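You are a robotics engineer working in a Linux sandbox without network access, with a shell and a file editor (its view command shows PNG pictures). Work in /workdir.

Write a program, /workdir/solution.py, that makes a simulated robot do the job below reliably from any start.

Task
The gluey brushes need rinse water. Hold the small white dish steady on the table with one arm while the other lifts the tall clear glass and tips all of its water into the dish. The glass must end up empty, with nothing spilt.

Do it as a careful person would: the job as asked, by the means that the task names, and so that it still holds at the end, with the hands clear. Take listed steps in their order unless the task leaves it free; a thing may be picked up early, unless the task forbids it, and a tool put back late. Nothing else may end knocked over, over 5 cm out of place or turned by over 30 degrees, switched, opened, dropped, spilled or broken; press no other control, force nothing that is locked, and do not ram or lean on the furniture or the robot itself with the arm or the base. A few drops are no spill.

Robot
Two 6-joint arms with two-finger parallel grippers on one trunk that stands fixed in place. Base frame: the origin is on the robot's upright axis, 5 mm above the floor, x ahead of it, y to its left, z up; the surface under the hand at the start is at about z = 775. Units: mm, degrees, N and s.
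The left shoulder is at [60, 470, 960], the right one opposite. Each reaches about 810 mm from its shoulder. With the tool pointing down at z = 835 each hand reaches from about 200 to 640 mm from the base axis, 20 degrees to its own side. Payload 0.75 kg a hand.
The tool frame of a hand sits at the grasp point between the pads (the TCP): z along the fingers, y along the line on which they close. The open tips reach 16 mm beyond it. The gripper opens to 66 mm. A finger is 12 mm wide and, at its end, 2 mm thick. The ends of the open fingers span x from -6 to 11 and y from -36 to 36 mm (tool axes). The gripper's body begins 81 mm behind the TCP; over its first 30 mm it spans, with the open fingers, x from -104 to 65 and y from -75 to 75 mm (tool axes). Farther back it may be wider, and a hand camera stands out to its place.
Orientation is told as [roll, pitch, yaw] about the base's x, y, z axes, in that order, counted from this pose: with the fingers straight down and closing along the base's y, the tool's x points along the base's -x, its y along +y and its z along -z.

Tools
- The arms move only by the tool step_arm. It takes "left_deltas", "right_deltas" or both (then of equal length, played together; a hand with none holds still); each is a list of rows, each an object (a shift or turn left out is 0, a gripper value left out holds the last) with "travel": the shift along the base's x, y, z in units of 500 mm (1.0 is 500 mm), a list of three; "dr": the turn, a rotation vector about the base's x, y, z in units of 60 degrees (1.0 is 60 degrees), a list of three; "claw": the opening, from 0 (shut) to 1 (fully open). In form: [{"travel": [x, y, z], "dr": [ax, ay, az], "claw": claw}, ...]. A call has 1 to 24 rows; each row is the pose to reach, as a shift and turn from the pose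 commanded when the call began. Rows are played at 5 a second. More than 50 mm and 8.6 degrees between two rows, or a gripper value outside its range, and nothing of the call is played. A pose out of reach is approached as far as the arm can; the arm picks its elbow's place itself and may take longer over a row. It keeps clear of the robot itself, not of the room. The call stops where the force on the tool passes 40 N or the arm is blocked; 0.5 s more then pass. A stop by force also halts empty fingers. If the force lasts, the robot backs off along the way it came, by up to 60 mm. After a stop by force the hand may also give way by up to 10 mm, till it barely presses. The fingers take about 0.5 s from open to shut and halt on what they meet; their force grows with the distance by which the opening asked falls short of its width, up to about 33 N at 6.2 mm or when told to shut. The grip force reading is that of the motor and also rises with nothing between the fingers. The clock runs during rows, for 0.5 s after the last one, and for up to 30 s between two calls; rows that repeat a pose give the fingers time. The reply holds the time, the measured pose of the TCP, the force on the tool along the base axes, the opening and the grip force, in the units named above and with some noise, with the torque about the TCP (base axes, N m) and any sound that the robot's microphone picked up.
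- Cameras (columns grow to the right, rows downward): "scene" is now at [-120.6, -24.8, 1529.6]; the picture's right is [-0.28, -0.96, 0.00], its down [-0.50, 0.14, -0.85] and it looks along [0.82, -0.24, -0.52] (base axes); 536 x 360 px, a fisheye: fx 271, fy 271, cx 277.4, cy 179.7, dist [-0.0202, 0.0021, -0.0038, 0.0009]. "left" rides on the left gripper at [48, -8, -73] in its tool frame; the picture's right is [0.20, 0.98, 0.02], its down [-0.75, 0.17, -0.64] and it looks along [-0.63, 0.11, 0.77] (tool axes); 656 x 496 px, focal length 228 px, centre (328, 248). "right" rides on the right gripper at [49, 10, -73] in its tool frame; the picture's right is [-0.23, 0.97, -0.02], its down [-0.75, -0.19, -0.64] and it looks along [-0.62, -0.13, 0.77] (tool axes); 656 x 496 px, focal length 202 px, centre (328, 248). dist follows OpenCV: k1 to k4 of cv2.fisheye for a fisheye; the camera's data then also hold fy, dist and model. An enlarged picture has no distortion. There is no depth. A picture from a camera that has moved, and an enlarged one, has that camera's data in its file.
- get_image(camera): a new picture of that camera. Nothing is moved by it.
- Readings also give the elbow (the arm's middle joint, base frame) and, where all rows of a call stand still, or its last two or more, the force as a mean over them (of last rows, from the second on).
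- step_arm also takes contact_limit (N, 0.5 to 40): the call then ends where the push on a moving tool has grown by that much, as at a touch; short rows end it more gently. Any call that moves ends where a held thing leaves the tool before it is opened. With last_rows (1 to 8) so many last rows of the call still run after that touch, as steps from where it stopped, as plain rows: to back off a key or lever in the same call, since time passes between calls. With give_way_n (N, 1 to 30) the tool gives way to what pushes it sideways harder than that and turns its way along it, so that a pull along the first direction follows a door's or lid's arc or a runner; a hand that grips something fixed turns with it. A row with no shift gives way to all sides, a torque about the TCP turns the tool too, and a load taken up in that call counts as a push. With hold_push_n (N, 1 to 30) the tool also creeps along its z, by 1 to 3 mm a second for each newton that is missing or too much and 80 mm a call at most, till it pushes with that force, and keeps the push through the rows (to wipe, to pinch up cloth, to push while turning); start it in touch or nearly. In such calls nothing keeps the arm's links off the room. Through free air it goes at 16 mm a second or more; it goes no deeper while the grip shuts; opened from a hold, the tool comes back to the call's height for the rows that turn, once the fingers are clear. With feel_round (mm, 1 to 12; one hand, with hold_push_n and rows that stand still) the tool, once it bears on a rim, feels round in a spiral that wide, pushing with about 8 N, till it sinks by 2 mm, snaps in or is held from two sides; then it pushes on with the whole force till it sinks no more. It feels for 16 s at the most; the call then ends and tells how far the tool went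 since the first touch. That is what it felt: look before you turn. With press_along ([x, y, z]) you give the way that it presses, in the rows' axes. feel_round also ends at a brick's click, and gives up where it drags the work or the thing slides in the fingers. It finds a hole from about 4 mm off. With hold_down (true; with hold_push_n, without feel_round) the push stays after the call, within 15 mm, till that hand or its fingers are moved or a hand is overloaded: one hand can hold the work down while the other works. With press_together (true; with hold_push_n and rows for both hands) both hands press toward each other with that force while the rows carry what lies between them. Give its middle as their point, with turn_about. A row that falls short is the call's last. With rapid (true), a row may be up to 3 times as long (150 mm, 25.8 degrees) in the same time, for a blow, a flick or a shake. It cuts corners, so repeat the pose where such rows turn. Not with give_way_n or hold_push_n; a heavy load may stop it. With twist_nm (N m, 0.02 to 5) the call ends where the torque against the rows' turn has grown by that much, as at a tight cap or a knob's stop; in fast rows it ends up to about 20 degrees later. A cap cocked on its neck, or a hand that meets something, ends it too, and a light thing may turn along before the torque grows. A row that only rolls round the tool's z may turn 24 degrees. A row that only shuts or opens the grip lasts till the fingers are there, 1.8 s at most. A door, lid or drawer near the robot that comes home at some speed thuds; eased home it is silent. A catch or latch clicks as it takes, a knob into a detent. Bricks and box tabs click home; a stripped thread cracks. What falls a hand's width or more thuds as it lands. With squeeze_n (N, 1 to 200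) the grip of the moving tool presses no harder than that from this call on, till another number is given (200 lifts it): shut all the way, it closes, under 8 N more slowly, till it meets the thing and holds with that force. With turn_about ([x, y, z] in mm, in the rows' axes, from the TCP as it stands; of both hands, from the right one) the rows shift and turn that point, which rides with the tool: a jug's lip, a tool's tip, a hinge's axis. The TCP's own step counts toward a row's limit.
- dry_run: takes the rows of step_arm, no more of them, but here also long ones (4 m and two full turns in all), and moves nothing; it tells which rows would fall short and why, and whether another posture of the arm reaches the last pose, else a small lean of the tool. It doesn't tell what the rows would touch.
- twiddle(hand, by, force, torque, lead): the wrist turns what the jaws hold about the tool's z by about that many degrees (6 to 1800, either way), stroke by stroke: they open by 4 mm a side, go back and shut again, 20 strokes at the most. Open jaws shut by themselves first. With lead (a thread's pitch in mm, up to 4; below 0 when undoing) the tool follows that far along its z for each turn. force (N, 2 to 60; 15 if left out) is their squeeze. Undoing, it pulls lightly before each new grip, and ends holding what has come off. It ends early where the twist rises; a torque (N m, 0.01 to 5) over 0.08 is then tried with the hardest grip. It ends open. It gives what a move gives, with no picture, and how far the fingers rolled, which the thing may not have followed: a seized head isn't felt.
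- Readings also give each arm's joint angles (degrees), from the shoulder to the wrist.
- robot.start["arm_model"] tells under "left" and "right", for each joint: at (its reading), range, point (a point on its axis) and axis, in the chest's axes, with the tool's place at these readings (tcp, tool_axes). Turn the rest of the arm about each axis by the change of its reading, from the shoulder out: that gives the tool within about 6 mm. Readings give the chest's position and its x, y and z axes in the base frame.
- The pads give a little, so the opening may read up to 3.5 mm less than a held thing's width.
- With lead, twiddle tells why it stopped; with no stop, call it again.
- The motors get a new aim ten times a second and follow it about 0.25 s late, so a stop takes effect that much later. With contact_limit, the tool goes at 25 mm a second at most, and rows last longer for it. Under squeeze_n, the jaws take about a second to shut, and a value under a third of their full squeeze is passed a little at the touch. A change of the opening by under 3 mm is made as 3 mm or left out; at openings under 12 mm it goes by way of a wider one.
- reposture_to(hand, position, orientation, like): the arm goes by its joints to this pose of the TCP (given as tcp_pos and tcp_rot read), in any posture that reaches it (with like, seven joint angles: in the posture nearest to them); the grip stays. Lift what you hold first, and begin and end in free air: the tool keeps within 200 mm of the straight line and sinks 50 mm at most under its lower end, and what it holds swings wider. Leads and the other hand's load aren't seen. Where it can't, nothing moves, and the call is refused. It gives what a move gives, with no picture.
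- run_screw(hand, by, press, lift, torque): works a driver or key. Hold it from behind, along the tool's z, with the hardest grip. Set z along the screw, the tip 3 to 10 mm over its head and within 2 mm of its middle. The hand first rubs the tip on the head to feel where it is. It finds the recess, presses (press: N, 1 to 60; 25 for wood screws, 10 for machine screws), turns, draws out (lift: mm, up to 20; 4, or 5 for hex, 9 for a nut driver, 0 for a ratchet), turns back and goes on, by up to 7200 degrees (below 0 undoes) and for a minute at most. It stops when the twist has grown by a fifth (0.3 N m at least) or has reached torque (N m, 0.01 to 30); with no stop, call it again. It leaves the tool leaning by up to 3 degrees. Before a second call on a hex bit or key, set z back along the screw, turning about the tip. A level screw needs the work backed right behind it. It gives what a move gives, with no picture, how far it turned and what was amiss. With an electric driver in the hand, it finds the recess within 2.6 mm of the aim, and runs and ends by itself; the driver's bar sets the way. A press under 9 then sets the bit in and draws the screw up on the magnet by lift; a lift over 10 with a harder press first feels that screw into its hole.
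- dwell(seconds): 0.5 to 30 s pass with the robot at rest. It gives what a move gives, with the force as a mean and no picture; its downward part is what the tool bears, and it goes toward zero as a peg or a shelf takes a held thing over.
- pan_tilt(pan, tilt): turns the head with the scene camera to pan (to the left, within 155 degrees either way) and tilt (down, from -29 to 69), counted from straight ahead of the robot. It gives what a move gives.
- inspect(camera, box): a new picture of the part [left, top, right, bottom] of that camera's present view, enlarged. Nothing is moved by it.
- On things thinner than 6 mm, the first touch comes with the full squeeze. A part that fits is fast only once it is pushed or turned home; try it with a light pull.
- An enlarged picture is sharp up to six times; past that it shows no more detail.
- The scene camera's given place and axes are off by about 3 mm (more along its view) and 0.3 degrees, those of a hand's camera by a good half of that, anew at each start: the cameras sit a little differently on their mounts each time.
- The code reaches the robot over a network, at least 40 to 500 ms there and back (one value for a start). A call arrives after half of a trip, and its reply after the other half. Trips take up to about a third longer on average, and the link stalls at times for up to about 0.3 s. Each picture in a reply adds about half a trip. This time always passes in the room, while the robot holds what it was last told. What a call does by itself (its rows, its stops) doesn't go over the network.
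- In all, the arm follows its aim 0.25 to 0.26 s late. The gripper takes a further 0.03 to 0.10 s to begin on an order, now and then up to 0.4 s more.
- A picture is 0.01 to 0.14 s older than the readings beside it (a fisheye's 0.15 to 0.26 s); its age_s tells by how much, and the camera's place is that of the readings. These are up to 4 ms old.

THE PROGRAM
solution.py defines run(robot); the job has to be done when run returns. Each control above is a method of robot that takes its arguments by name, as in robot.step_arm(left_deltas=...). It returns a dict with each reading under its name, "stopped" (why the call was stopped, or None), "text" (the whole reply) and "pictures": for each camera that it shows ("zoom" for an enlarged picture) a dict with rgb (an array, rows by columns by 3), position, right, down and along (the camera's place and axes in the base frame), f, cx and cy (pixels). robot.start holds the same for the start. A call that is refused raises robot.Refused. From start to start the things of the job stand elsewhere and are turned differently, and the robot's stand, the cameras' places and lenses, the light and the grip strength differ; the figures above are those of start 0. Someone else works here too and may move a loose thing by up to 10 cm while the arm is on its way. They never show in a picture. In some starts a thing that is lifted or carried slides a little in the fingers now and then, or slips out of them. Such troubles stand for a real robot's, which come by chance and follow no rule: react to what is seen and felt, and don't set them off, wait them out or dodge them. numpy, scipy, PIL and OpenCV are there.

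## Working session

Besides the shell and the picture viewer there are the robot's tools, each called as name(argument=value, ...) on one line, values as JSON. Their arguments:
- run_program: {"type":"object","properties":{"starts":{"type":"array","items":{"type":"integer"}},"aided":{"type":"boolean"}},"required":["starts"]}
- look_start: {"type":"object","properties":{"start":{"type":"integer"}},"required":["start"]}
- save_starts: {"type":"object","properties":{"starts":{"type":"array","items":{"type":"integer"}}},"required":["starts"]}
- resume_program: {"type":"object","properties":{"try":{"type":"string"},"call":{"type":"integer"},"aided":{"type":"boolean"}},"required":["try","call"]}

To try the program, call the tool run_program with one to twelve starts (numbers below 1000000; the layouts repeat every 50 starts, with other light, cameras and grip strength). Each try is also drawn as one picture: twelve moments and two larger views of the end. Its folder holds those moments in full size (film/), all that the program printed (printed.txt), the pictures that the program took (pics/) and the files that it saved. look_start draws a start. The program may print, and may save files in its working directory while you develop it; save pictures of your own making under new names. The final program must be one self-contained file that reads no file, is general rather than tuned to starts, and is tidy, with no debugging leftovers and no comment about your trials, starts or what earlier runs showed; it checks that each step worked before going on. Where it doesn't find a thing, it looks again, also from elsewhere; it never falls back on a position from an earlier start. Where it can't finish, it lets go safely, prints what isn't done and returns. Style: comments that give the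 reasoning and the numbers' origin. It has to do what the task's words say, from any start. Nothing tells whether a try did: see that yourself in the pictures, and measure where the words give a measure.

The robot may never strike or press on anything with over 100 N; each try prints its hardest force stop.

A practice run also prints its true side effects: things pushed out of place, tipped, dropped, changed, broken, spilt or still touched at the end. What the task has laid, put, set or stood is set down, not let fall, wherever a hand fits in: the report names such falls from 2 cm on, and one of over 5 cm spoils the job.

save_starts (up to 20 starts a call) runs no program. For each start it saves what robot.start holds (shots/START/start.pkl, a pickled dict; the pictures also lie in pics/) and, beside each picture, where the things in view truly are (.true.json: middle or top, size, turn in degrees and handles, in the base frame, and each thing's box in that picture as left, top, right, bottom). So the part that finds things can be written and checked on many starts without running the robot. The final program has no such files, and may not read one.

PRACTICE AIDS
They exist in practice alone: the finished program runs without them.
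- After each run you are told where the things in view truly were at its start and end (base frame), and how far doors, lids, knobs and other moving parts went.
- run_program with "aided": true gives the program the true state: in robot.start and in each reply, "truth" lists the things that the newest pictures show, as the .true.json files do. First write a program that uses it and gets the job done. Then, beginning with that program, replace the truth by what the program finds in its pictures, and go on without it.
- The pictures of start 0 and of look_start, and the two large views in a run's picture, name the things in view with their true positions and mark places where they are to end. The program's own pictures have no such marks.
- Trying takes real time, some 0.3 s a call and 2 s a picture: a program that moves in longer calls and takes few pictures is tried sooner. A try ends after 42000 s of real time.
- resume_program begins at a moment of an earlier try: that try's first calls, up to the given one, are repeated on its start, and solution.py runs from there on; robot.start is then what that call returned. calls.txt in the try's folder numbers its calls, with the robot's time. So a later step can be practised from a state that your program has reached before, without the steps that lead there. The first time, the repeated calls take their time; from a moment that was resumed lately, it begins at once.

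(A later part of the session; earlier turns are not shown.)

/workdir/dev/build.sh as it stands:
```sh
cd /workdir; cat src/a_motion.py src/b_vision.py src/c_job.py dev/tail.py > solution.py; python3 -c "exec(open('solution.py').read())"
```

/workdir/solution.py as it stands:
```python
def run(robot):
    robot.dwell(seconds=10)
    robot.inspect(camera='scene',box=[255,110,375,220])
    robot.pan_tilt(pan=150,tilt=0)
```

resume_program(try="029_start10", call=93)

```text
start 10: the program ran to its end; ended at 133 s after 3 calls; force stops 0; side effects: none; picture: runs/050_start10/film.png
truly, at the start (base frame, mm): tall glass middle [285.0, 96.0, 854.0], turned -72.0 degrees; small dish middle [424.0, -199.0, 794.0], turned 27.0 degrees; kitchen scale tare button middle [520.0, 180.0, 798.0], slid to -0.0 (shut 0.0, open 2.0); soft mop brush middle [521.0, -215.0, 787.0], turned -5.0 degrees; heart stamp middle [597.0, -159.0, 803.0], turned -66.0 degrees; ring stamp middle [635.0, -275.0, 803.0], turned -63.0 degrees; kitchen scale middle [590.0, 255.0, 788.0], turned -76.0 degrees; star stamp middle [675.0, -230.0, 803.0], turned -134.0 degrees; jar lid middle [636.0, -69.0, 802.0], turned -57.0 degrees; dial middle [698.0, 118.0, 827.0], turned to 0.0 degrees (shut 0.0, open 355.0); kitchen timer middle [698.0, 118.0, 796.0], turned -38.0 degrees
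truly, at the end (base frame, mm): tall glass middle [281.0, 93.0, 854.0], turned -67.0 degrees; small dish middle [430.0, -197.0, 794.0], turned 28.0 degrees; soft mop brush middle [521.0, -215.0, 787.0], turned -5.0 degrees; ring stamp middle [635.0, -275.0, 803.0], turned -63.0 degrees; large black card middle [637.0, -629.0, 782.0], its own corners [[514.0, -499.0, 782.0], [546.0, -783.0, 781.0], [761.0, -759.0, 782.0], [729.0, -475.0, 782.0]], 100% lying open; paper sheet middle [657.0, -598.0, 781.0], its own corners [[532.0, -473.0, 781.0], [568.0, -751.0, 781.0], [782.0, -723.0, 781.0], [746.0, -446.0, 781.0]], 100% lying open
truly, parts that move: kitchen scale tare button slides from 0 (shut) to 2 (open) mm: -0 at the start, -0 to -0 on the way, -0 at the end; dial turns from 0 (shut) to 355 (open) degrees: 0 at the start, 0 to 0 on the way, 0 at the end
```

```bash
cd /workdir && sh dev/build.sh && wc -l src/* solution.py && cat src/a_motion.py
```

```text
  234 src/a_motion.py
  190 src/b_vision.py
  497 src/c_job.py
  975 solution.py
 1896 total
"""Hold the small white dish with the right hand and empty the tall glass into it with the left.

The right hand pinches the dish's rim. The left takes the glass from the side, rolls it about the
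fingers until its lip lies over the dish, pours, and stands it back where it was. Both things are
found by fitting their outlines to the pictures. The arms' readings are some degrees off, so each
grasp is aimed with that hand's own camera, and the pour with the scene camera, which sees lip and
dish in the same frame.

Units are mm, degrees and s, in the base frame. A vessel's pose is its "top" (the middle of its rim)
and its "axis" (pointing out of its mouth); a hand's pose is a place and a matrix of tool axes.
"""

import cv2
import numpy as np
from scipy.spatial import cKDTree
from scipy.spatial.transform import Rotation


class Trouble(Exception):
    """A step did not work."""


# ------------------------------------------------------------------------------------------ geometry

UP = np.array([0.0, 0.0, 1.0])
FINGERS_DOWN = np.diag([-1.0, 1.0, -1.0])  # the tool's axes at roll = pitch = yaw = 0


def unit(v):
    return v / np.linalg.norm(v, axis=-1, keepdims=True)


def level(v):
    return v * [1, 1, 0]


def turn(axis, degrees):
    return Rotation.from_euler(axis, degrees, degrees=True).as_matrix()


def heading(degrees):
    return turn("z", degrees)[:, 0]


def azimuth(v):
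    return np.degrees(np.arctan2(v[1], v[0]))


def angle_between(a, b):
    return np.degrees(np.arccos(np.clip(a @ b, -1, 1)))


def swing(a, b):
    """The smallest rotation that takes direction a to direction b."""
    return Rotation.align_vectors([b], [a])[0].as_matrix()


def tool_axes(yaw, pitch, roll=0.0):
    """Tool axes with the fingers heading along yaw, pitch below level, rolled about themselves."""
    return turn("z", yaw) @ turn("y", pitch - 90) @ FINGERS_DOWN @ turn("z", roll)


def eased(seconds):
    """Fractions of a move, one for each row (5 a second), with a soft start and stop against slosh."""
    rows = max(3, int(np.ceil(5 * seconds)))
    return (1 - np.cos(np.pi * np.arange(1, rows + 1) / rows)) / 2


# ---------------------------------------------------------------------------------------------- arms

# From the robot's arm model: shoulder to elbow, elbow to wrist, wrist to TCP, and the angle by which
# the cranked upper arm leads the shoulder's reading.
UPPER_ARM, FOREARM, HAND, ELBOW_CRANK = 305.9, 300.0, 200.0, 11.3


class Arm:
    """One arm. Its six joints are waist, shoulder, elbow, forearm roll, wrist bend and tool roll."""

    def __init__(self, job, side, rest_reach, rest_axes):
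        self.job, self.side = job, side
        self.shoulder = np.array([60.0, 470.0 if side == "left" else -470.0, 960.0])
        # The wrist is singular when straight, so each arm keeps to one sign of its bend: the left
        # hand is bent up from the forearm to lie level, the right one down.
        self.bend = -1 if side == "left" else 1
        # At rest the hand waits ahead of its own shoulder, above the glass and out of the camera's way.
        self.rest = self.shoulder + rest_reach * unit(level(rest_axes[:, 2])) + 90 * UP, rest_axes
        self.command = self.joints_for(*self.pose())
        # Friction and weight leave each joint off its command, by an angle that depends on the way it
        # last turned. These rough first values (a centimetre at the hand) are measured anew by each move.
        self.lag = {1: np.array([-0.3, 0.5, -0.6, -0.3, 0.0, -0.6]),
                    -1: np.array([0.3, 2.0, 0.7, 0.3, 0.6, 0.6])}

    def reading(self, name):
        return np.array(self.job.state[f"{self.side}_{name}"])

    def place(self):
        return self.reading("tcp_pos")

    def pose(self):
        return self.place(), turn("xyz", self.reading("tcp_rot")) @ FINGERS_DOWN

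    def sag(self):
        return self.pose_at(self.command)[0][2] - self.place()[2]

    def joints_for(self, place, axes):
        """Inverse kinematics with the elbow up."""
        wrist = place - HAND * axes[:, 2] - self.shoulder
        span = min(np.linalg.norm(wrist), UPPER_ARM + FOREARM - 1)
        at_elbow = np.arccos((UPPER_ARM**2 + FOREARM**2 - span**2) / (2 * UPPER_ARM * FOREARM))
        at_shoulder = np.arccos((UPPER_ARM**2 + span**2 - FOREARM**2) / (2 * UPPER_ARM * span))
        waist = azimuth(wrist)
        shoulder = angle_between(unit(wrist), UP) - np.degrees(at_shoulder) - ELBOW_CRANK
        elbow = 180 + ELBOW_CRANK - np.degrees(at_elbow)
        hand = turn("ZY", [waist, shoulder + elbow - 90]).T @ axes @ tool_axes(0, 0).T
        s = self.bend
        return np.array([waist, shoulder, elbow,
                         azimuth([-s * hand[2, 0], s * hand[1, 0]]),
                         s * np.degrees(np.arccos(np.clip(hand[0, 0], -1, 1))),
                         azimuth([s * hand[0, 2], s * hand[0, 1]])])

    def pose_at(self, joints):
        """Forward kinematics."""
        waist, shoulder, elbow = joints[:3]
        forearm = turn("ZY", [waist, shoulder + elbow - 90])
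        axes = forearm @ turn("XYX", joints[3:]) @ tool_axes(0, 0)
        upper = turn("ZY", [waist, shoulder + ELBOW_CRANK])[:, 2]
        return self.shoulder + UPPER_ARM * upper + FOREARM * forearm[:, 0] + HAND * axes[:, 2], axes

    def rows(self, poses, claw=None):
        """The poses as step_arm takes them: from the last command, in units of 500 mm and 60 degrees."""
        place0, axes0 = self.pose_at(self.command)
        rows = []
        for place, axes in poses:
            spin = Rotation.from_matrix(axes @ axes0.T).as_rotvec(degrees=True)
            rows.append({"travel": ((place - place0) / 500).tolist(), "dr": (spin / 60).tolist()})
            if claw is not None:
                rows[-1]["claw"] = claw
        return {f"{self.side}_deltas": rows}

    def reaches(self, poses):
        """Whether the poses can be reached with room for corrections before a stop or a straight joint."""
        joints = np.array([self.joints_for(*pose) for pose in poses])
        bend = self.bend * joints[:, 4]
        if joints[:, 1].max() > 68 or joints[:, 2].min() < 32 or bend.min() < 12 or bend.max() > 100:
            return False
        if np.abs(joints[:, [3, 5]]).max() > 165:
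            return False
        return "fall short" not in self.job.call("dry_run", **self.rows(poses))["text"]

    def check(self, reply):
        if reply["stopped"] or "out of reach" in reply["text"]:
            self.command = self.joints_for(*self.pose())  # a stopped arm goes on from where it is
            raise Trouble(f"the {self.side} arm stopped ({reply['stopped'] or 'out of reach'})")

    def unfold(self):
        """Go to the rest pose by the joints, which puts the wrist on its working side."""
        place, axes = self.rest
        joints = self.joints_for(place, axes)
        # The robot counts the left arm's waist and rolls mirrored, and lists an unused third joint.
        like = np.insert(joints * [self.bend, 1, 1, self.bend, 1, self.bend], 2, 0)
        angles = Rotation.from_matrix(axes @ FINGERS_DOWN).as_euler("xyz", degrees=True)
        reply = self.job.call("reposture_to", hand=self.side, position=place.tolist(),
                              orientation=angles.tolist(), like=like.tolist())
        self.command = joints
        self.check(reply)

    def play(self, commands, claw=None, **options):
        for first in range(0, len(commands), 24):  # a call takes 24 rows
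            batch = commands[first:first + 24]
            reply = self.job.call("step_arm", **self.rows(map(self.pose_at, batch), claw), **options)
            self.command = batch[-1]
            self.check(reply)

    def follow(self, poses, **options):
        """Make the readings pass through the poses, one a row, by leading each joint by its lag."""
        start = self.joints_for(*self.pose())
        at, lag, way = start, start - self.command, np.zeros(6)
        commands = [self.command]
        for pose in poses + poses[-1:]:
            step = self.joints_for(*pose) - at
            # A step worth under a millimetre at the hand is no reason to reverse a joint.
            step[np.abs(step) < [0.08, 0.12, 0.15, 0.5, 0.3, 0.5]] = 0
            at = at + step
            way = np.where(step != 0, np.sign(step), way)
            wanted = np.select([way > 0, way < 0], [self.lag[1], self.lag[-1]], lag)
            lag = lag + np.clip(wanted - lag, -1.2, 1.2)  # spread over a few rows, so as not to jerk
            (place0, axes0), (place1, axes1) = self.pose_at(commands[-1]), self.pose_at(at - lag)
            parts = max(np.linalg.norm(place1 - place0) / 45,  # a row may be 50 mm and 8.6 degrees
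                        np.degrees(Rotation.from_matrix(axes1 @ axes0.T).magnitude()) / 8)
            commands.extend(np.linspace(commands[-1], at - lag, int(parts) + 2)[1:])
        self.play(commands[1:], **options)
        end = self.joints_for(*self.pose())
        stuck = np.abs(end - start) < 0.06  # such a joint needs a little more lead than it just had
        seen = end - self.command - way * stuck * [0.1, 0.3, 0.3, 0.2, 0.2, 0.2]
        for sign in (1, -1):
            self.lag[sign] = np.where(way == sign, seen, self.lag[sign])

    def move(self, place, axes=None, speed=120, within=None):
        """Move in a straight line; with within, correct a few times until the hand is that near."""
        axes = self.pose()[1] if axes is None else axes
        for _ in range(5):
            place0, axes0 = self.pose()
            spin = Rotation.from_matrix(axes @ axes0.T).as_rotvec()
            length = max(np.linalg.norm(place - place0), HAND * np.linalg.norm(spin))
            self.follow([(place0 + u * (place - place0), Rotation.from_rotvec(u * spin).as_matrix() @ axes0)
                         for u in eased(length / speed)])
            if within is None or np.linalg.norm(self.place() - place) < within:
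                break

    def sweep(self, place, axes, **options):
        """A long move through free air, even in the joints so that the wrist never straightens."""
        start, goal = self.joints_for(*self.pose()), self.joints_for(place, axes)
        seconds = max(np.linalg.norm(place - self.place()) / 150, np.abs(goal - start).max() / 30)
        self.follow([self.pose_at(start + u * (goal - start)) for u in eased(seconds)], **options)

    def withdraw(self, height):
        """Rise to the height, then go to rest."""
        if self.place()[2] < height - 15:
            self.move(level(self.place()) + height * UP, speed=80, within=15)
        if np.linalg.norm(self.place() - self.rest[0]) > 40:
            self.sweep(*self.rest)

    def touch_down(self):
        """Lower the command by 3 mm (a few newtons on this soft arm) until the hand stops following."""
        place, axes = self.pose_at(self.command)
        for depth in range(3, 70, 3):
            height = self.place()[2]
            self.play([self.joints_for(place - depth * UP, axes)] * 2)
            if self.place()[2] > height - 1:
                return
        raise Trouble(f"the {self.side} hand did not feel the table")

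    def grip(self, claw, rows=4, **options):
        self.play([self.command] * rows, claw, **options)
```

```bash
cd /workdir && cat src/c_job.py | head -420
```

```text
# ----------------------------------------------------------------------------------------- clearance

def block(*spans):
    grids = [np.linspace(low, high, int((high - low) // 10) + 2) for low, high in spans]
    return np.stack(np.meshgrid(*grids), axis=-1).reshape(-1, 3)


def hand_shape(opening):
    """Points that fill a hand, in its tool frame: rail, camera bracket, wrist and the wedge-shaped fingers."""
    parts = [block((-22, 22), (-75, 75), (-111, -81)), block((-104, 65), (-22, 22), (-125, -78)),
             block((-28, 28), (-28, 28), (-230, -125))]
    for back in range(0, 100, 10):
        growth = min(back / 65, 1)
        finger = block((-6 - 16 * growth, 6 + 16 * growth), (0, 2 + 30 * growth), (16 - back, 16 - back))
        parts += [(finger + [0, opening / 2, 0]) * [1, side, 1] for side in (1, -1)]
    return np.vstack(parts)


def tube(top, radius, height):
    return top + np.vstack([ring(radius, 24, -depth) for depth in np.arange(0, height + 1, 10)])


def placed(shape, poses):
    return np.vstack([place + shape @ axes.T for place, axes in poses])


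def gap(points, others):
    """The least distance between two sets of points, as far as it matters."""
    return min(cKDTree(others).query(points, distance_upper_bound=60)[0].min(), 60)


# ------------------------------------------------------------------------------------------- the job

TRIES = 6

# The dish is wider than the gripper, so it is pinched by its wall, with the fingers leaning as that
# does. They also lean along the rim, which leaves the space over the dish to the glass and the camera.
PINCH_RADIUS, WALL_LEAN, SIDE_LEAN = 41.5, 17.0, 32.0
PINCH_CLAW = 0.4  # 26 mm: a centimetre of play on either side of the wall

# The glass is taken at its middle, the fingers pointing a little down, so that the gripper's body
# (65 mm below them) clears the table.
GRASP_HEIGHT, GRASP_PITCH = 80.0, 10.0
STAND_OFF = GLASS_RADIUS + 16 + 19  # from here the tips, 16 beyond the TCP, are 19 short of the glass
LAST_LOOK = 38.0  # from here they flank it, still with a centimetre of play on either side
OVERHEAD = 150.0  # this far above the grasp the whole hand passes over the glass
CARRY_HEIGHT = 36.0  # of the glass's foot: more than the arm sags, little enough for a glass of water

# Water that falls from above the shallow dish's rim has the speed to climb out again. So the lip comes
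# down to the rim's level, where the glass may rest on it lightly, and stops short of the middle by the
# stream's throw. The heel (the foot's lowest point) stays above the brush and the scale.
LIP_HEIGHT, LIP_SHORT, HEEL_HEIGHT = 28.0, 18.0, 21.0
# The wrist stays at one height while pouring, since the shoulder sticks whenever it reverses. At this
# one the rolled gripper's rail (75 mm each way) clears the table.
WRIST_HEIGHT = 140.0
# From the left shoulder to the dish. Near full stretch the wrist straightens and the shoulder has no
# torque left to lift the glass, so the pour stays within five sixths of the arm's 810 mm.
POUR_REACH = 675.0

# A finger's depth of water reaches the lip at about 80 degrees. A thin trickle breaks into spray and a
# gush overshoots, so the glass goes briskly to level, slowly while it drains, and then well past level.
READY_TILT = 72.0
POUR_SECONDS, POUR_TILTS = [0, 1.2, 2.8, 4.6], [READY_TILT, 89, 95, 112]


def grasp_point(top, axis):
    return top - (GLASS_HEIGHT - GRASP_HEIGHT) * axis


class Job:
    def __init__(self, robot):
        self.robot = robot
        self.state = dict(robot.start)
        self.left = Arm(self, "left", 440, tool_axes(5, GRASP_PITCH))
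        self.right = Arm(self, "right", 280, tool_axes(5, 70, 45))
        self.scene = None  # the scene camera's present view
        self.table = 775.0  # nominal, until the glass has been measured
        self.glass = self.dish = None  # their tops, as the scene camera sees them
        self.drawn_by = np.zeros(3)  # how far the dish has been slid toward the left arm
        self.steady = False  # whether the right hand holds the dish
        self.held = None  # the carried glass's top and axis in the left tool frame
        self.home = None  # its top and axis, and the tool's axes, as they read when it was picked up
        self.offset, self.skew = np.zeros(3), np.eye(3)  # from the left arm's readings to the scene camera's
        self.poured = False

    def call(self, name, **arguments):
        try:
            reply = getattr(self.robot, name)(**arguments)
        except self.robot.Refused as refusal:
            raise Trouble(f"{name} was refused ({refusal})") from refusal
        self.state.update(reply)
        return reply

    # Finding things with the scene camera.

    def look(self, camera):
        return View(self.call("get_image", camera=camera)["pictures"][camera])

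    def close_up(self, point, half):
        """An enlarged scene picture that spans about half (mm) to each side of the point."""
        size = np.array(self.scene.grey.shape[::-1])
        reach = min(half * self.scene.picture["f"] / np.linalg.norm(point - self.scene.position), size.min() / 2)
        middle = np.clip(self.scene.project(point), reach, size - reach)
        box = [int(edge) for edge in (*(middle - reach), *(middle + reach))]
        return View(self.call("inspect", camera="scene", box=box)["pictures"]["zoom"])

    def glass_near(self, guess):
        top, _, score = fit(self.close_up(guess - 60 * UP, 110), GLASS_FROM_ABOVE, guess, UP, 10, 0)
        # A ring of another size would fit at a height that no glass on this table can have.
        return top if score > 0.4 and abs(top[2] - guess[2]) < 35 else None

    def dish_near(self, guess, needed=0.48):
        guess = level(guess) + (self.table + DISH_HEIGHT) * UP
        top, _, score = fit(self.close_up(guess, 90), DISH_ON_TABLE, guess, UP, np.array([8, 8, 0]), 0)
        return top if score > needed else None

    def find(self, name, outline, height, confirm):
        """Search the table within the arms' reach, half by half; failing that, with the head turned."""
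        for pan in (0, 25, -25):
            if self.scene is None or abs(self.state["head pan, tilt"][0] - pan) > 1:
                self.call("pan_tilt", pan=pan, tilt=52)
                self.scene = self.look("scene")
            guesses = []
            for side in (180, -180):
                middle = np.array([410, side + 8 * pan, self.table + height])  # a degree of pan is 8 mm there
                guesses += scan(self.close_up(middle - height / 2 * UP, 270), outline, middle, 260)
            for _, guess in sorted(guesses, key=lambda scored: -scored[0])[:3]:
                top = confirm(guess)
                if top is not None:
                    return top
        raise Trouble(f"the {name} was not found")

    def find_glass(self):
        self.glass = self.find("upright glass", glass_outline, GLASS_HEIGHT, self.glass_near)
        self.table = self.glass[2] - GLASS_HEIGHT  # its crisp rim is the best gauge of distance in view

    def find_dish(self):
        self.dish = self.find("dish", dish_outline, DISH_HEIGHT, self.dish_near)

    # The right hand and the dish.

    def plan_pinch(self):
        """Choose the side of the dish to pinch: near the one across from the glass's lip."""
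        away = level(self.dish - self.left.shoulder)
        draw = np.array([0, max(0, -away[1] - np.sqrt(max(POUR_REACH**2 - away[0]**2, 0))), 0])
        across = azimuth(away + draw) - 90
        shape, glass = hand_shape(66 * PINCH_CLAW), tube(self.glass, GLASS_RADIUS, GLASS_HEIGHT)
        for side in across + np.array([-12, -5, -20, 2, -28, 10, -36]):
            axes = tool_axes(side + 180, 90 - WALL_LEAN, 90) @ turn("y", SIDE_LEAN)
            pinch = self.dish + PINCH_RADIUS * heading(side)
            viewpoint = pinch + 40 * UP - 48 * unit(level(axes[:, 0]))  # the fingers hide little from here
            places = (viewpoint + 50 * UP, viewpoint, pinch + 30 * UP, pinch - 8 * UP, pinch + draw)
            poses = [(place, axes) for place in places]
            if gap(placed(shape, poses), glass) > 15 and self.right.reaches(poses):
                return side, axes, viewpoint, draw
        raise Trouble("the right hand has no way to the dish")

    def dish_from_hand(self, guess, axis, spread):
        top, axis, score = fit(self.look("right"), DISH, guess, axis, spread, 3)
        if score < 0.35 or np.linalg.norm(top - guess) > 3.5 * spread or angle_between(axis, UP) > 12:
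            raise Trouble("the dish is not where it was")
        return top, axis

    def pinching(self):
        return 2 < self.right.reading("opening") < 11  # the curved wall keeps the pads some 6 mm apart

    def hold_dish(self):
        arm = self.right
        self.find_glass()
        self.find_dish()
        side, axes, viewpoint, draw = self.plan_pinch()
        arm.sweep(viewpoint + 50 * UP, axes, claw=PINCH_CLAW)
        arm.move(viewpoint, axes)
        top, axis = self.dish_from_hand(self.dish, UP, 10)
        skew = swing(UP, axis)  # the dish stands level, so its apparent lean is the readings' error
        # The leaning tips meet the wall to one side of the TCP; 6 mm along the rim make up for that.
        to_rim = skew @ (PINCH_RADIUS * heading(side) + 6 * heading(side + 90) + 2 * UP)
        arm.move(top + to_rim + 28 * UP, skew @ axes, within=3)
        top, _ = self.dish_from_hand(top, axis, 3)
        arm.move(top + to_rim, skew @ axes, speed=40, within=3)
        arm.grip(0, rows=7, squeeze_n=8)  # firm enough to steady it, too light to lever it off the table
        if not self.pinching():
            raise Trouble("the fingers missed the dish's rim")
        if draw.any():  # the left arm cannot pour this far away, so the dish is slid toward it first
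            arm.move(arm.place() + draw, speed=40, within=5)
            self.dish, self.drawn_by = self.dish + draw, self.drawn_by + draw
        arm.touch_down()
        self.check_dish()

    def check_dish(self):
        seen = self.dish_near(self.dish, needed=0.38)  # the hand hides part of the outline
        self.steady = seen is not None and self.pinching()
        if not self.steady:
            raise Trouble("the dish is not in the right hand")
        self.dish = seen

    def slide_dish_back(self):
        """Undo a slide that was more than half of the 5 cm by which a thing may end out of place."""
        if self.pinching() and np.linalg.norm(self.drawn_by) > 25:
            self.right.move(self.right.place() - self.drawn_by, speed=20)
            self.right.touch_down()
            self.drawn_by = np.zeros(3)

    def free_right(self):
        self.steady = False
        self.right.grip(PINCH_CLAW)
        self.right.withdraw(self.table + DISH_HEIGHT + 70)

    # The left hand and the glass.

    def obstacles(self, dish_height):
        dish = tube(level(self.dish) + (self.table + dish_height) * UP, DISH_RADIUS, dish_height)
        return np.vstack([placed(hand_shape(6), [self.right.pose()]), dish])

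    def plan_grasp(self):
        """Choose the heading of the fingers: as near to straight out from the shoulder as there is room."""
        grasp = grasp_point(self.glass, UP)
        straight = azimuth(grasp - self.left.shoulder)
        shape, obstacles = hand_shape(66), self.obstacles(DISH_HEIGHT)
        for needed in (35, 20):
            for yaw in straight + np.array([0, -10, -20, 10, -30, 20, -40, -50, -60, -70]):
                # The way in, widened by the corrections that the hand's camera may ask for.
                back, aside = grasp - (STAND_OFF + 8) * heading(yaw), 25 * heading(yaw + 90)
                places = (back + OVERHEAD * UP, back + OVERHEAD / 2 * UP,
                          back - 8 * UP + aside, back - 8 * UP - aside, grasp)
                poses = [(place, tool_axes(yaw, GRASP_PITCH)) for place in places]
                if gap(placed(shape, poses), obstacles) > needed and self.left.reaches(poses):
                    return yaw
        raise Trouble("the left hand has no way to the glass")

    def glass_from_hand(self, guess, axis, spread, sideways=(0,)):
        """The best of the fits that start from the guess, shifted toward one finger by each of sideways."""
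        view, across = self.look("left"), self.left.pose()[1][:, 1]
        fits = [(*fit(view, GLASS_FROM_SIDE, start, axis, spread, 3), start)
                for start in guess + np.outer(sideways, across)]
        top, axis, score, start = max(fits, key=lambda found: found[2])
        if score < 0.25 or np.linalg.norm((top - start) / spread) > 4:
            raise Trouble("the left hand's camera has lost the glass")
        return top, axis

    def approach_glass(self):
        """Bring the open fingers down and line them up on the glass. Returns its top and axis as they read."""
        arm = self.left
        self.find_glass()
        yaw = self.plan_grasp()
        planned = tool_axes(yaw, GRASP_PITCH)
        stand_off = grasp_point(self.glass, UP) - STAND_OFF * heading(yaw)
        arm.sweep(stand_off + OVERHEAD * UP, planned, claw=1)
        for height in (85, 15):  # someone may move the glass, so look before each part of the way down
            seen = self.glass_near(self.glass)
            if seen is None or np.linalg.norm(seen - self.glass) > 12:
                raise Trouble("the glass is not where it was")
            arm.move(stand_off + height * UP, planned)
        # Six degrees of error at this reach put the level hand up to 5 cm to either side.
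        top, axis = self.glass_from_hand(self.glass, UP, 12, sideways=(-45, -22, 0, 22, 45))
        distance = STAND_OFF
        for _ in range(6):
            skew = swing(UP, axis)
            arm.move(grasp_point(top, axis) - distance * skew @ heading(yaw) + 3 * UP, skew @ planned, speed=60)
            top, axis = self.glass_from_hand(top, axis, 5)
            place, axes = arm.pose()
            aside = abs((grasp_point(top, axis) - place) @ axes[:, 1])
            if distance == LAST_LOOK and aside < 2:  # the open fingers clear the glass by 2 mm a side
                break
            distance = LAST_LOOK if aside < 7 else STAND_OFF
        if aside > 7:
            raise Trouble("the left hand could not be lined up on the glass")
        return top, axis

    def take_glass(self):
        arm = self.left
        top, axis = self.approach_glass()
        axes = arm.pose()[1]
        # A pad that brushes the glass drags it along. Closing centres it, so that the next go gets round it.
        for _ in range(3):
            arm.move(grasp_point(top, axis), axes, speed=30)
            arm.grip(0, squeeze_n=200)
            top, axis = self.glass_from_hand(top, axis, 7)
            if (grasp_point(top, axis) - arm.place()) @ axes[:, 2] < 7 and self.gripping():
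                break
            arm.grip(1)
        self.measure_hold(top, axis)
        top, axis = self.rim()
        self.offset, self.skew = self.glass - top, swing(axis, UP)
        self.home = self.home or (top, axis, axes)
        arm.move(arm.place() + CARRY_HEIGHT * UP, axes, speed=50, within=8)
        self.check_hold()

    def gripping(self):
        return 52 < self.left.reading("opening") < 65

    def measure_hold(self, top, axis):
        if not self.gripping():
            raise Trouble("the glass is not between the fingers")
        top, axis = self.glass_from_hand(top, axis, 5 + 13 * np.abs(axis))  # it can slide far only lengthwise
        place, axes = self.left.pose()
        self.held = axes.T @ (top - place), axes.T @ axis

    def check_hold(self):
        self.measure_hold(*self.rim())
        # Held nearer to its mouth, the glass would drag its foot, and the lower finger would meet the dish.
        if self.held[0] @ self.held[1] < 52:
            raise Trouble("the glass has slid in the fingers")

    def rim(self, pose=None):
        """The held glass's top and axis, by the readings or with the hand at the given pose."""
        place, axes = pose or self.left.pose()
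        return place + axes @ self.held[0], axes @ self.held[1]

    def carry(self, place, axes):
        """Carry the glass on an arc about the shoulder, round the dish, and check the hold on the way."""
        arm = self.left
        place0, axes0 = arm.pose()
        arc = azimuth(place - arm.shoulder) - azimuth(place0 - arm.shoulder)
        unturned = turn("z", -arc) @ (place - arm.shoulder)
        spin = Rotation.from_matrix(turn("z", -arc) @ axes @ axes0.T).as_rotvec()

        def at(u, detour):
            waist = turn("z", u * arc + detour * np.sin(np.pi * u))
            return (arm.shoulder + waist @ ((1 - u) * (place0 - arm.shoulder) + u * unturned),
                    waist @ Rotation.from_rotvec(u * spin).as_matrix() @ axes0)

        def merit(detour):  # up to 20 mm of room are worth a detour
            room = gap(placed(shape, [at(u, detour) for u in np.linspace(0.1, 0.9, 9)]), others)
            return min(room, 20) - detour / 2

        shape = np.vstack([hand_shape(60), (tube(self.rim()[0], GLASS_RADIUS, GLASS_HEIGHT) - place0) @ axes0])
        others = self.obstacles(2 * CARRY_HEIGHT) - self.offset  # counted tall, so as not to pass over it
        detour = max(range(0, 25, 4), key=merit)
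        legs = int(np.linalg.norm(place - place0) // 120) + 1
        for leg in range(legs):
            arm.follow([at((leg + u) / legs, detour) for u in eased(1.6)])
            self.check_hold()

    def standing_pose(self, stand, height):
        """The hand's pose with the glass upright at this height over a stand such as self.home."""
        top, axis, axes = stand
        axes = swing(axes @ self.held[1], axis) @ axes
        return top - axes @ self.held[0] + height * UP, axes

    def set_down(self, stand):
        self.left.move(*self.standing_pose(stand, CARRY_HEIGHT - 12), speed=40)
        # A sticking joint feels like the table too. But while the arm bears the glass it hangs below its
        # command, so the glass stands only once the hand is held up to that.
        self.left.touch_down()
        while self.left.sag() > 0:
            self.left.touch_down()
        self.held = None

    def put_back(self):
        if self.held is None:
            self.take_glass()
        else:
            self.roll_by(-50, 25)
            self.roll_by(-self.roll(), 30)
            self.check_hold()
        self.carry(*self.standing_pose(self.home, CARRY_HEIGHT))
        self.set_down(self.home)

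    def free_left(self):
        """Stand the glass on the table if it is still carried, let go, back off and go to rest."""
        arm = self.left
        if self.held is not None and self.gripping():
            away = level(arm.place() + self.offset - self.dish)
            spot = level(self.dish) + unit(away) * max(np.linalg.norm(away), DISH_RADIUS + GLASS_RADIUS + 25)
            stand = spot + (self.table + GLASS_HEIGHT) * UP - self.offset, self.skew.T @ UP, arm.pose()[1]
            place, axes = self.standing_pose(stand, CARRY_HEIGHT)
            arm.move(place, speed=40)  # up first: the heel swings down as a tipped glass is righted
            arm.move(place, axes, speed=80)
            self.set_down(stand)
        self.held = None
        place, axes = arm.pose()
        if place[2] < self.table + GLASS_HEIGHT:
            arm.grip(1)
            arm.move(place - (STAND_OFF + 4) * unit(level(axes[:, 2])) + 15 * UP, axes, speed=50)
        arm.withdraw(self.table + GRASP_HEIGHT + OVERHEAD)

    # Pouring.

    def roll(self):
        """How far the left hand is rolled about its fingers."""
        axes = self.left.pose()[1]
        return azimuth([-axes[2, 0], axes[2, 1]])

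    def pour_pose(self, roll):
        """The left hand's pose at this roll: lip toward the dish, as low as lip and heel allow."""
        def glass_at(roll):
            top, axis = self.rim((self.offset, tool_axes(yaw, pitch, roll)))
            axis = self.skew @ axis
            return top + GLASS_RADIUS * unit(axis * axis[2] - UP), axis  # the lip is the rim's lowest point

        heel = np.interp(roll, [50, 70], [CARRY_HEIGHT, HEEL_HEIGHT])
        yaw, pitch = azimuth(self.dish - self.left.shoulder), GRASP_PITCH
        for _ in range(4):  # place, yaw and pitch depend on each other, weakly
            lip, axis = glass_at(max(roll, 60))  # up to 60 degrees the glass turns on the spot, beside the dish
            place = self.dish - LIP_SHORT * unit(level(axis)) - lip
            lip, axis = glass_at(roll)
            place[2] = self.table + max(LIP_HEIGHT, heel + GLASS_HEIGHT * axis[2]) - lip[2]
            yaw = azimuth(place - self.left.shoulder)
            pitch = np.degrees(np.arcsin((self.table + WRIST_HEIGHT - place[2] - self.offset[2]) / HAND))
        return place, tool_axes(yaw, pitch, roll)

    def roll_by(self, degrees, rate):
        """Go along the pouring poses, joining them within the first half of the move."""
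        start = self.roll()
        astray = self.left.place() - self.pour_pose(start)[0]
        poses = []
        for u in eased(max(abs(degrees) / rate, np.linalg.norm(astray) / 40)):
            place, axes = self.pour_pose(start + u * degrees)
            poses.append((place + max(0, 1 - 2 * u) * astray, axes))
        self.left.follow(poses)

    def sight_rim(self):
        """Correct the left arm's readings by where the glass's mouth is seen. Returns the glass's tilt."""
        top, axis = self.rim()
        expected = top + self.offset
        seen, seen_axis, score = fit(self.close_up(expected - 20 * UP, 100), RIM, expected, self.skew @ axis, 12, 4)
        surprise = np.linalg.norm(seen - expected) if score > 0.4 else np.inf
```

```bash
cd /workdir && cat src/c_job.py | tail -n +421; cat dev/tail.py
```

```text
        if surprise > 15 or not self.gripping():  # more than the arm sags over one move: has the glass slid?
            self.check_hold()
            top, axis = self.rim()
        if surprise > 50:
            raise Trouble("the glass's mouth is not where it should be")
        self.offset, self.skew = seen - top, swing(self.skew @ axis, seen_axis) @ self.skew
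        return angle_between(seen_axis, UP)

    def aim(self):
        """Tip the glass to just short of pouring, with its lip seen over the dish. Returns its tilt."""
        self.sight_rim()
        self.roll_by(45, 25)
        tilt = self.sight_rim()
        self.check_dish()
        for allowed in (3, 4, 5, 6, 8):  # friction spoils small corrections, so the demand eases
            self.roll_by(READY_TILT - tilt, 15)
            tilt = self.sight_rim()
            miss = np.linalg.norm(self.left.place() - self.pour_pose(self.roll())[0])
            if miss < allowed and abs(tilt - READY_TILT) < 3:
                return tilt
        raise Trouble("the glass's lip could not be brought over the dish")

    def pour(self):
        if not (self.steady and self.pinching()):
            self.free_right()
            self.hold_dish()
        self.take_glass()
        self.carry(*self.pour_pose(0))
        tilt = self.aim()
        # One call of 23 rows, so that no pause falls into the stream.
        tilts = np.interp(np.arange(0.2, POUR_SECONDS[-1] + 0.1, 0.2), POUR_SECONDS, POUR_TILTS)
        self.left.follow([self.pour_pose(roll) for roll in self.roll() - tilt + tilts])
        self.call("dwell", seconds=3)  # for the last drops
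        if not self.gripping() or angle_between(self.skew @ self.rim()[1], UP) < 100:
            raise Trouble("the glass was not tipped past level")
        self.poured = True

    # The whole.

    def persist(self, step):
        """Try a step until it works, each time from a standing glass and a free left hand."""
        for _ in range(TRIES - 1):
            try:
                return step()
            except Trouble as trouble:
                print(f"Trying again: {trouble}.")
                self.free_left()
        return step()

    def work(self):
        self.left.unfold()
        self.right.unfold()
        self.persist(self.pour)
        self.persist(self.put_back)

    def check_result(self):
        if not self.poured:
            raise Trouble("the water has not been poured into the dish")
        self.find_glass()
        self.find_dish()
        foot, pool = self.glass - (GLASS_HEIGHT - 10) * UP, self.dish - (DISH_HEIGHT - 12) * UP
        if shows_water(self.close_up(foot, 90), foot, GLASS_RADIUS):
            raise Trouble("the glass does not look empty")
        if not shows_water(self.close_up(pool, 90), pool, DISH_RADIUS):
            raise Trouble("no water shows in the dish")


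def run(robot):
    job = Job(robot)
    undone = []
    # However far the work gets, the hands put things down and come clear.
    for step in (job.work, job.free_left, job.slide_dish_back, job.free_right, job.check_result):
        try:
            step()
        except Trouble as trouble:
            undone.append(str(trouble))
    print(f"Not done: {'; '.join(undone)}." if undone else "Done: the glass stands empty, its water is in the dish.")


# ---------------- dev logging ----------------
import pickle as _pk, sys as _sys, traceback as _tb
_LOG=[]; _TR={}; _ST={}
def _where():
    f=_sys._getframe(2); n=[]
    while f:
        if f.f_code.co_filename.endswith('solution.py') and not f.f_code.co_name.startswith(('_','<')) and f.f_code.co_name not in('call','run','do','play','follow','look'): n.append(f.f_code.co_name)
        f=f.f_back
    return '/'.join(n[::-1])
class _Spy:
    def __init__(s,r): s._r=r; s.start=r.start; s.Refused=r.Refused; s._n=0
    def __getattr__(s,name):
        def _f(**k):
            r=getattr(s._r,name)(**k); s._n+=1
            for t in r.get('truth',[]) or []:
                if t['name'] in('tall glass','small dish'): _TR[t['name']]=dict(t,at=s._n)
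            _ST.update({a:b for a,b in r.items() if a not in('pictures','truth','text')})
            _LOG.append(dict(start={a:b for a,b in s.start.items() if a!='pictures'} if s._n==1 else None,call=name,n=s._n,tag=_where(),T=dict(_TR),state=dict(_ST),pictures=r.get('pictures'),text=r['text'],stopped=r.get('stopped')))
            return r
        return _f
_fit=fit
def fit(view,stages,top,axis,*a,**k):
    r=_fit(view,stages,top,axis,*a,**k)
    kind=next(n for n,v in globals().items() if v is stages)
    _LOG.append(dict(call='fit',tag=_where(),kind=kind,picture=view.picture,guess=(top,axis,*a),result=r,T=dict(_TR),state=dict(_ST))); return r
_scan=scan
def scan(view,outline,middle,half):
    r=_scan(view,outline,middle,half); _LOG.append(dict(call='scan',tag=_where(),what=outline.__name__,picture=view.picture,middle=middle,result=r,T=dict(_TR),state=dict(_ST))); return r
_follow=Arm.follow
def _fol(s,poses,**k):
    a=s.joints_for(*s.pose()); _follow(s,poses,**k); e=s.joints_for(*s.pose())
    _LOG.append(dict(call='move',tag=_where(),side=s.side,start=a,goal=s.joints_for(*poses[-1]),end=e,command=s.command,miss=s.pose()[0]-poses[-1][0],T=dict(_TR),state=dict(_ST)))
Arm.follow=_fol
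def _tinit(s,*a): Exception.__init__(s,*a); _LOG.append(dict(call='trouble',tag=_where(),text=str(a),state=dict(_ST),T=dict(_TR)))
Trouble.__init__=_tinit
def wet(j):
    j.close_up(j.dish-29*UP,170); j.look('right')
def dbg_before(j): wet(j)
def dbg_after(j): wet(j)
_aim=Job.aim
def _aim2(j):
    r=_aim(j); dbg_before(j); _LOG.append(dict(call='aim',tag='aim',table=j.table,dish=j.dish,offset=j.offset,rim=j.rim(),skew=j.skew,T=dict(_TR),state=dict(_ST))); return r
Job.aim=_aim2
_pour=Job.pour
def _pour2(j):
    _pour(j); dbg_after(j); _LOG.append(dict(call='poured',tag='poured',T=dict(_TR),state=dict(_ST)))
Job.pour=_pour2
_run=run
def run(robot):
    try: _run(_Spy(robot))
    except Exception as e: print('CRASH',repr(e),[(f.name,f.lineno) for f in _tb.extract_tb(e.__traceback__)][2:])
    finally: _pk.dump(_LOG,open('log.pkl','wb'))
```

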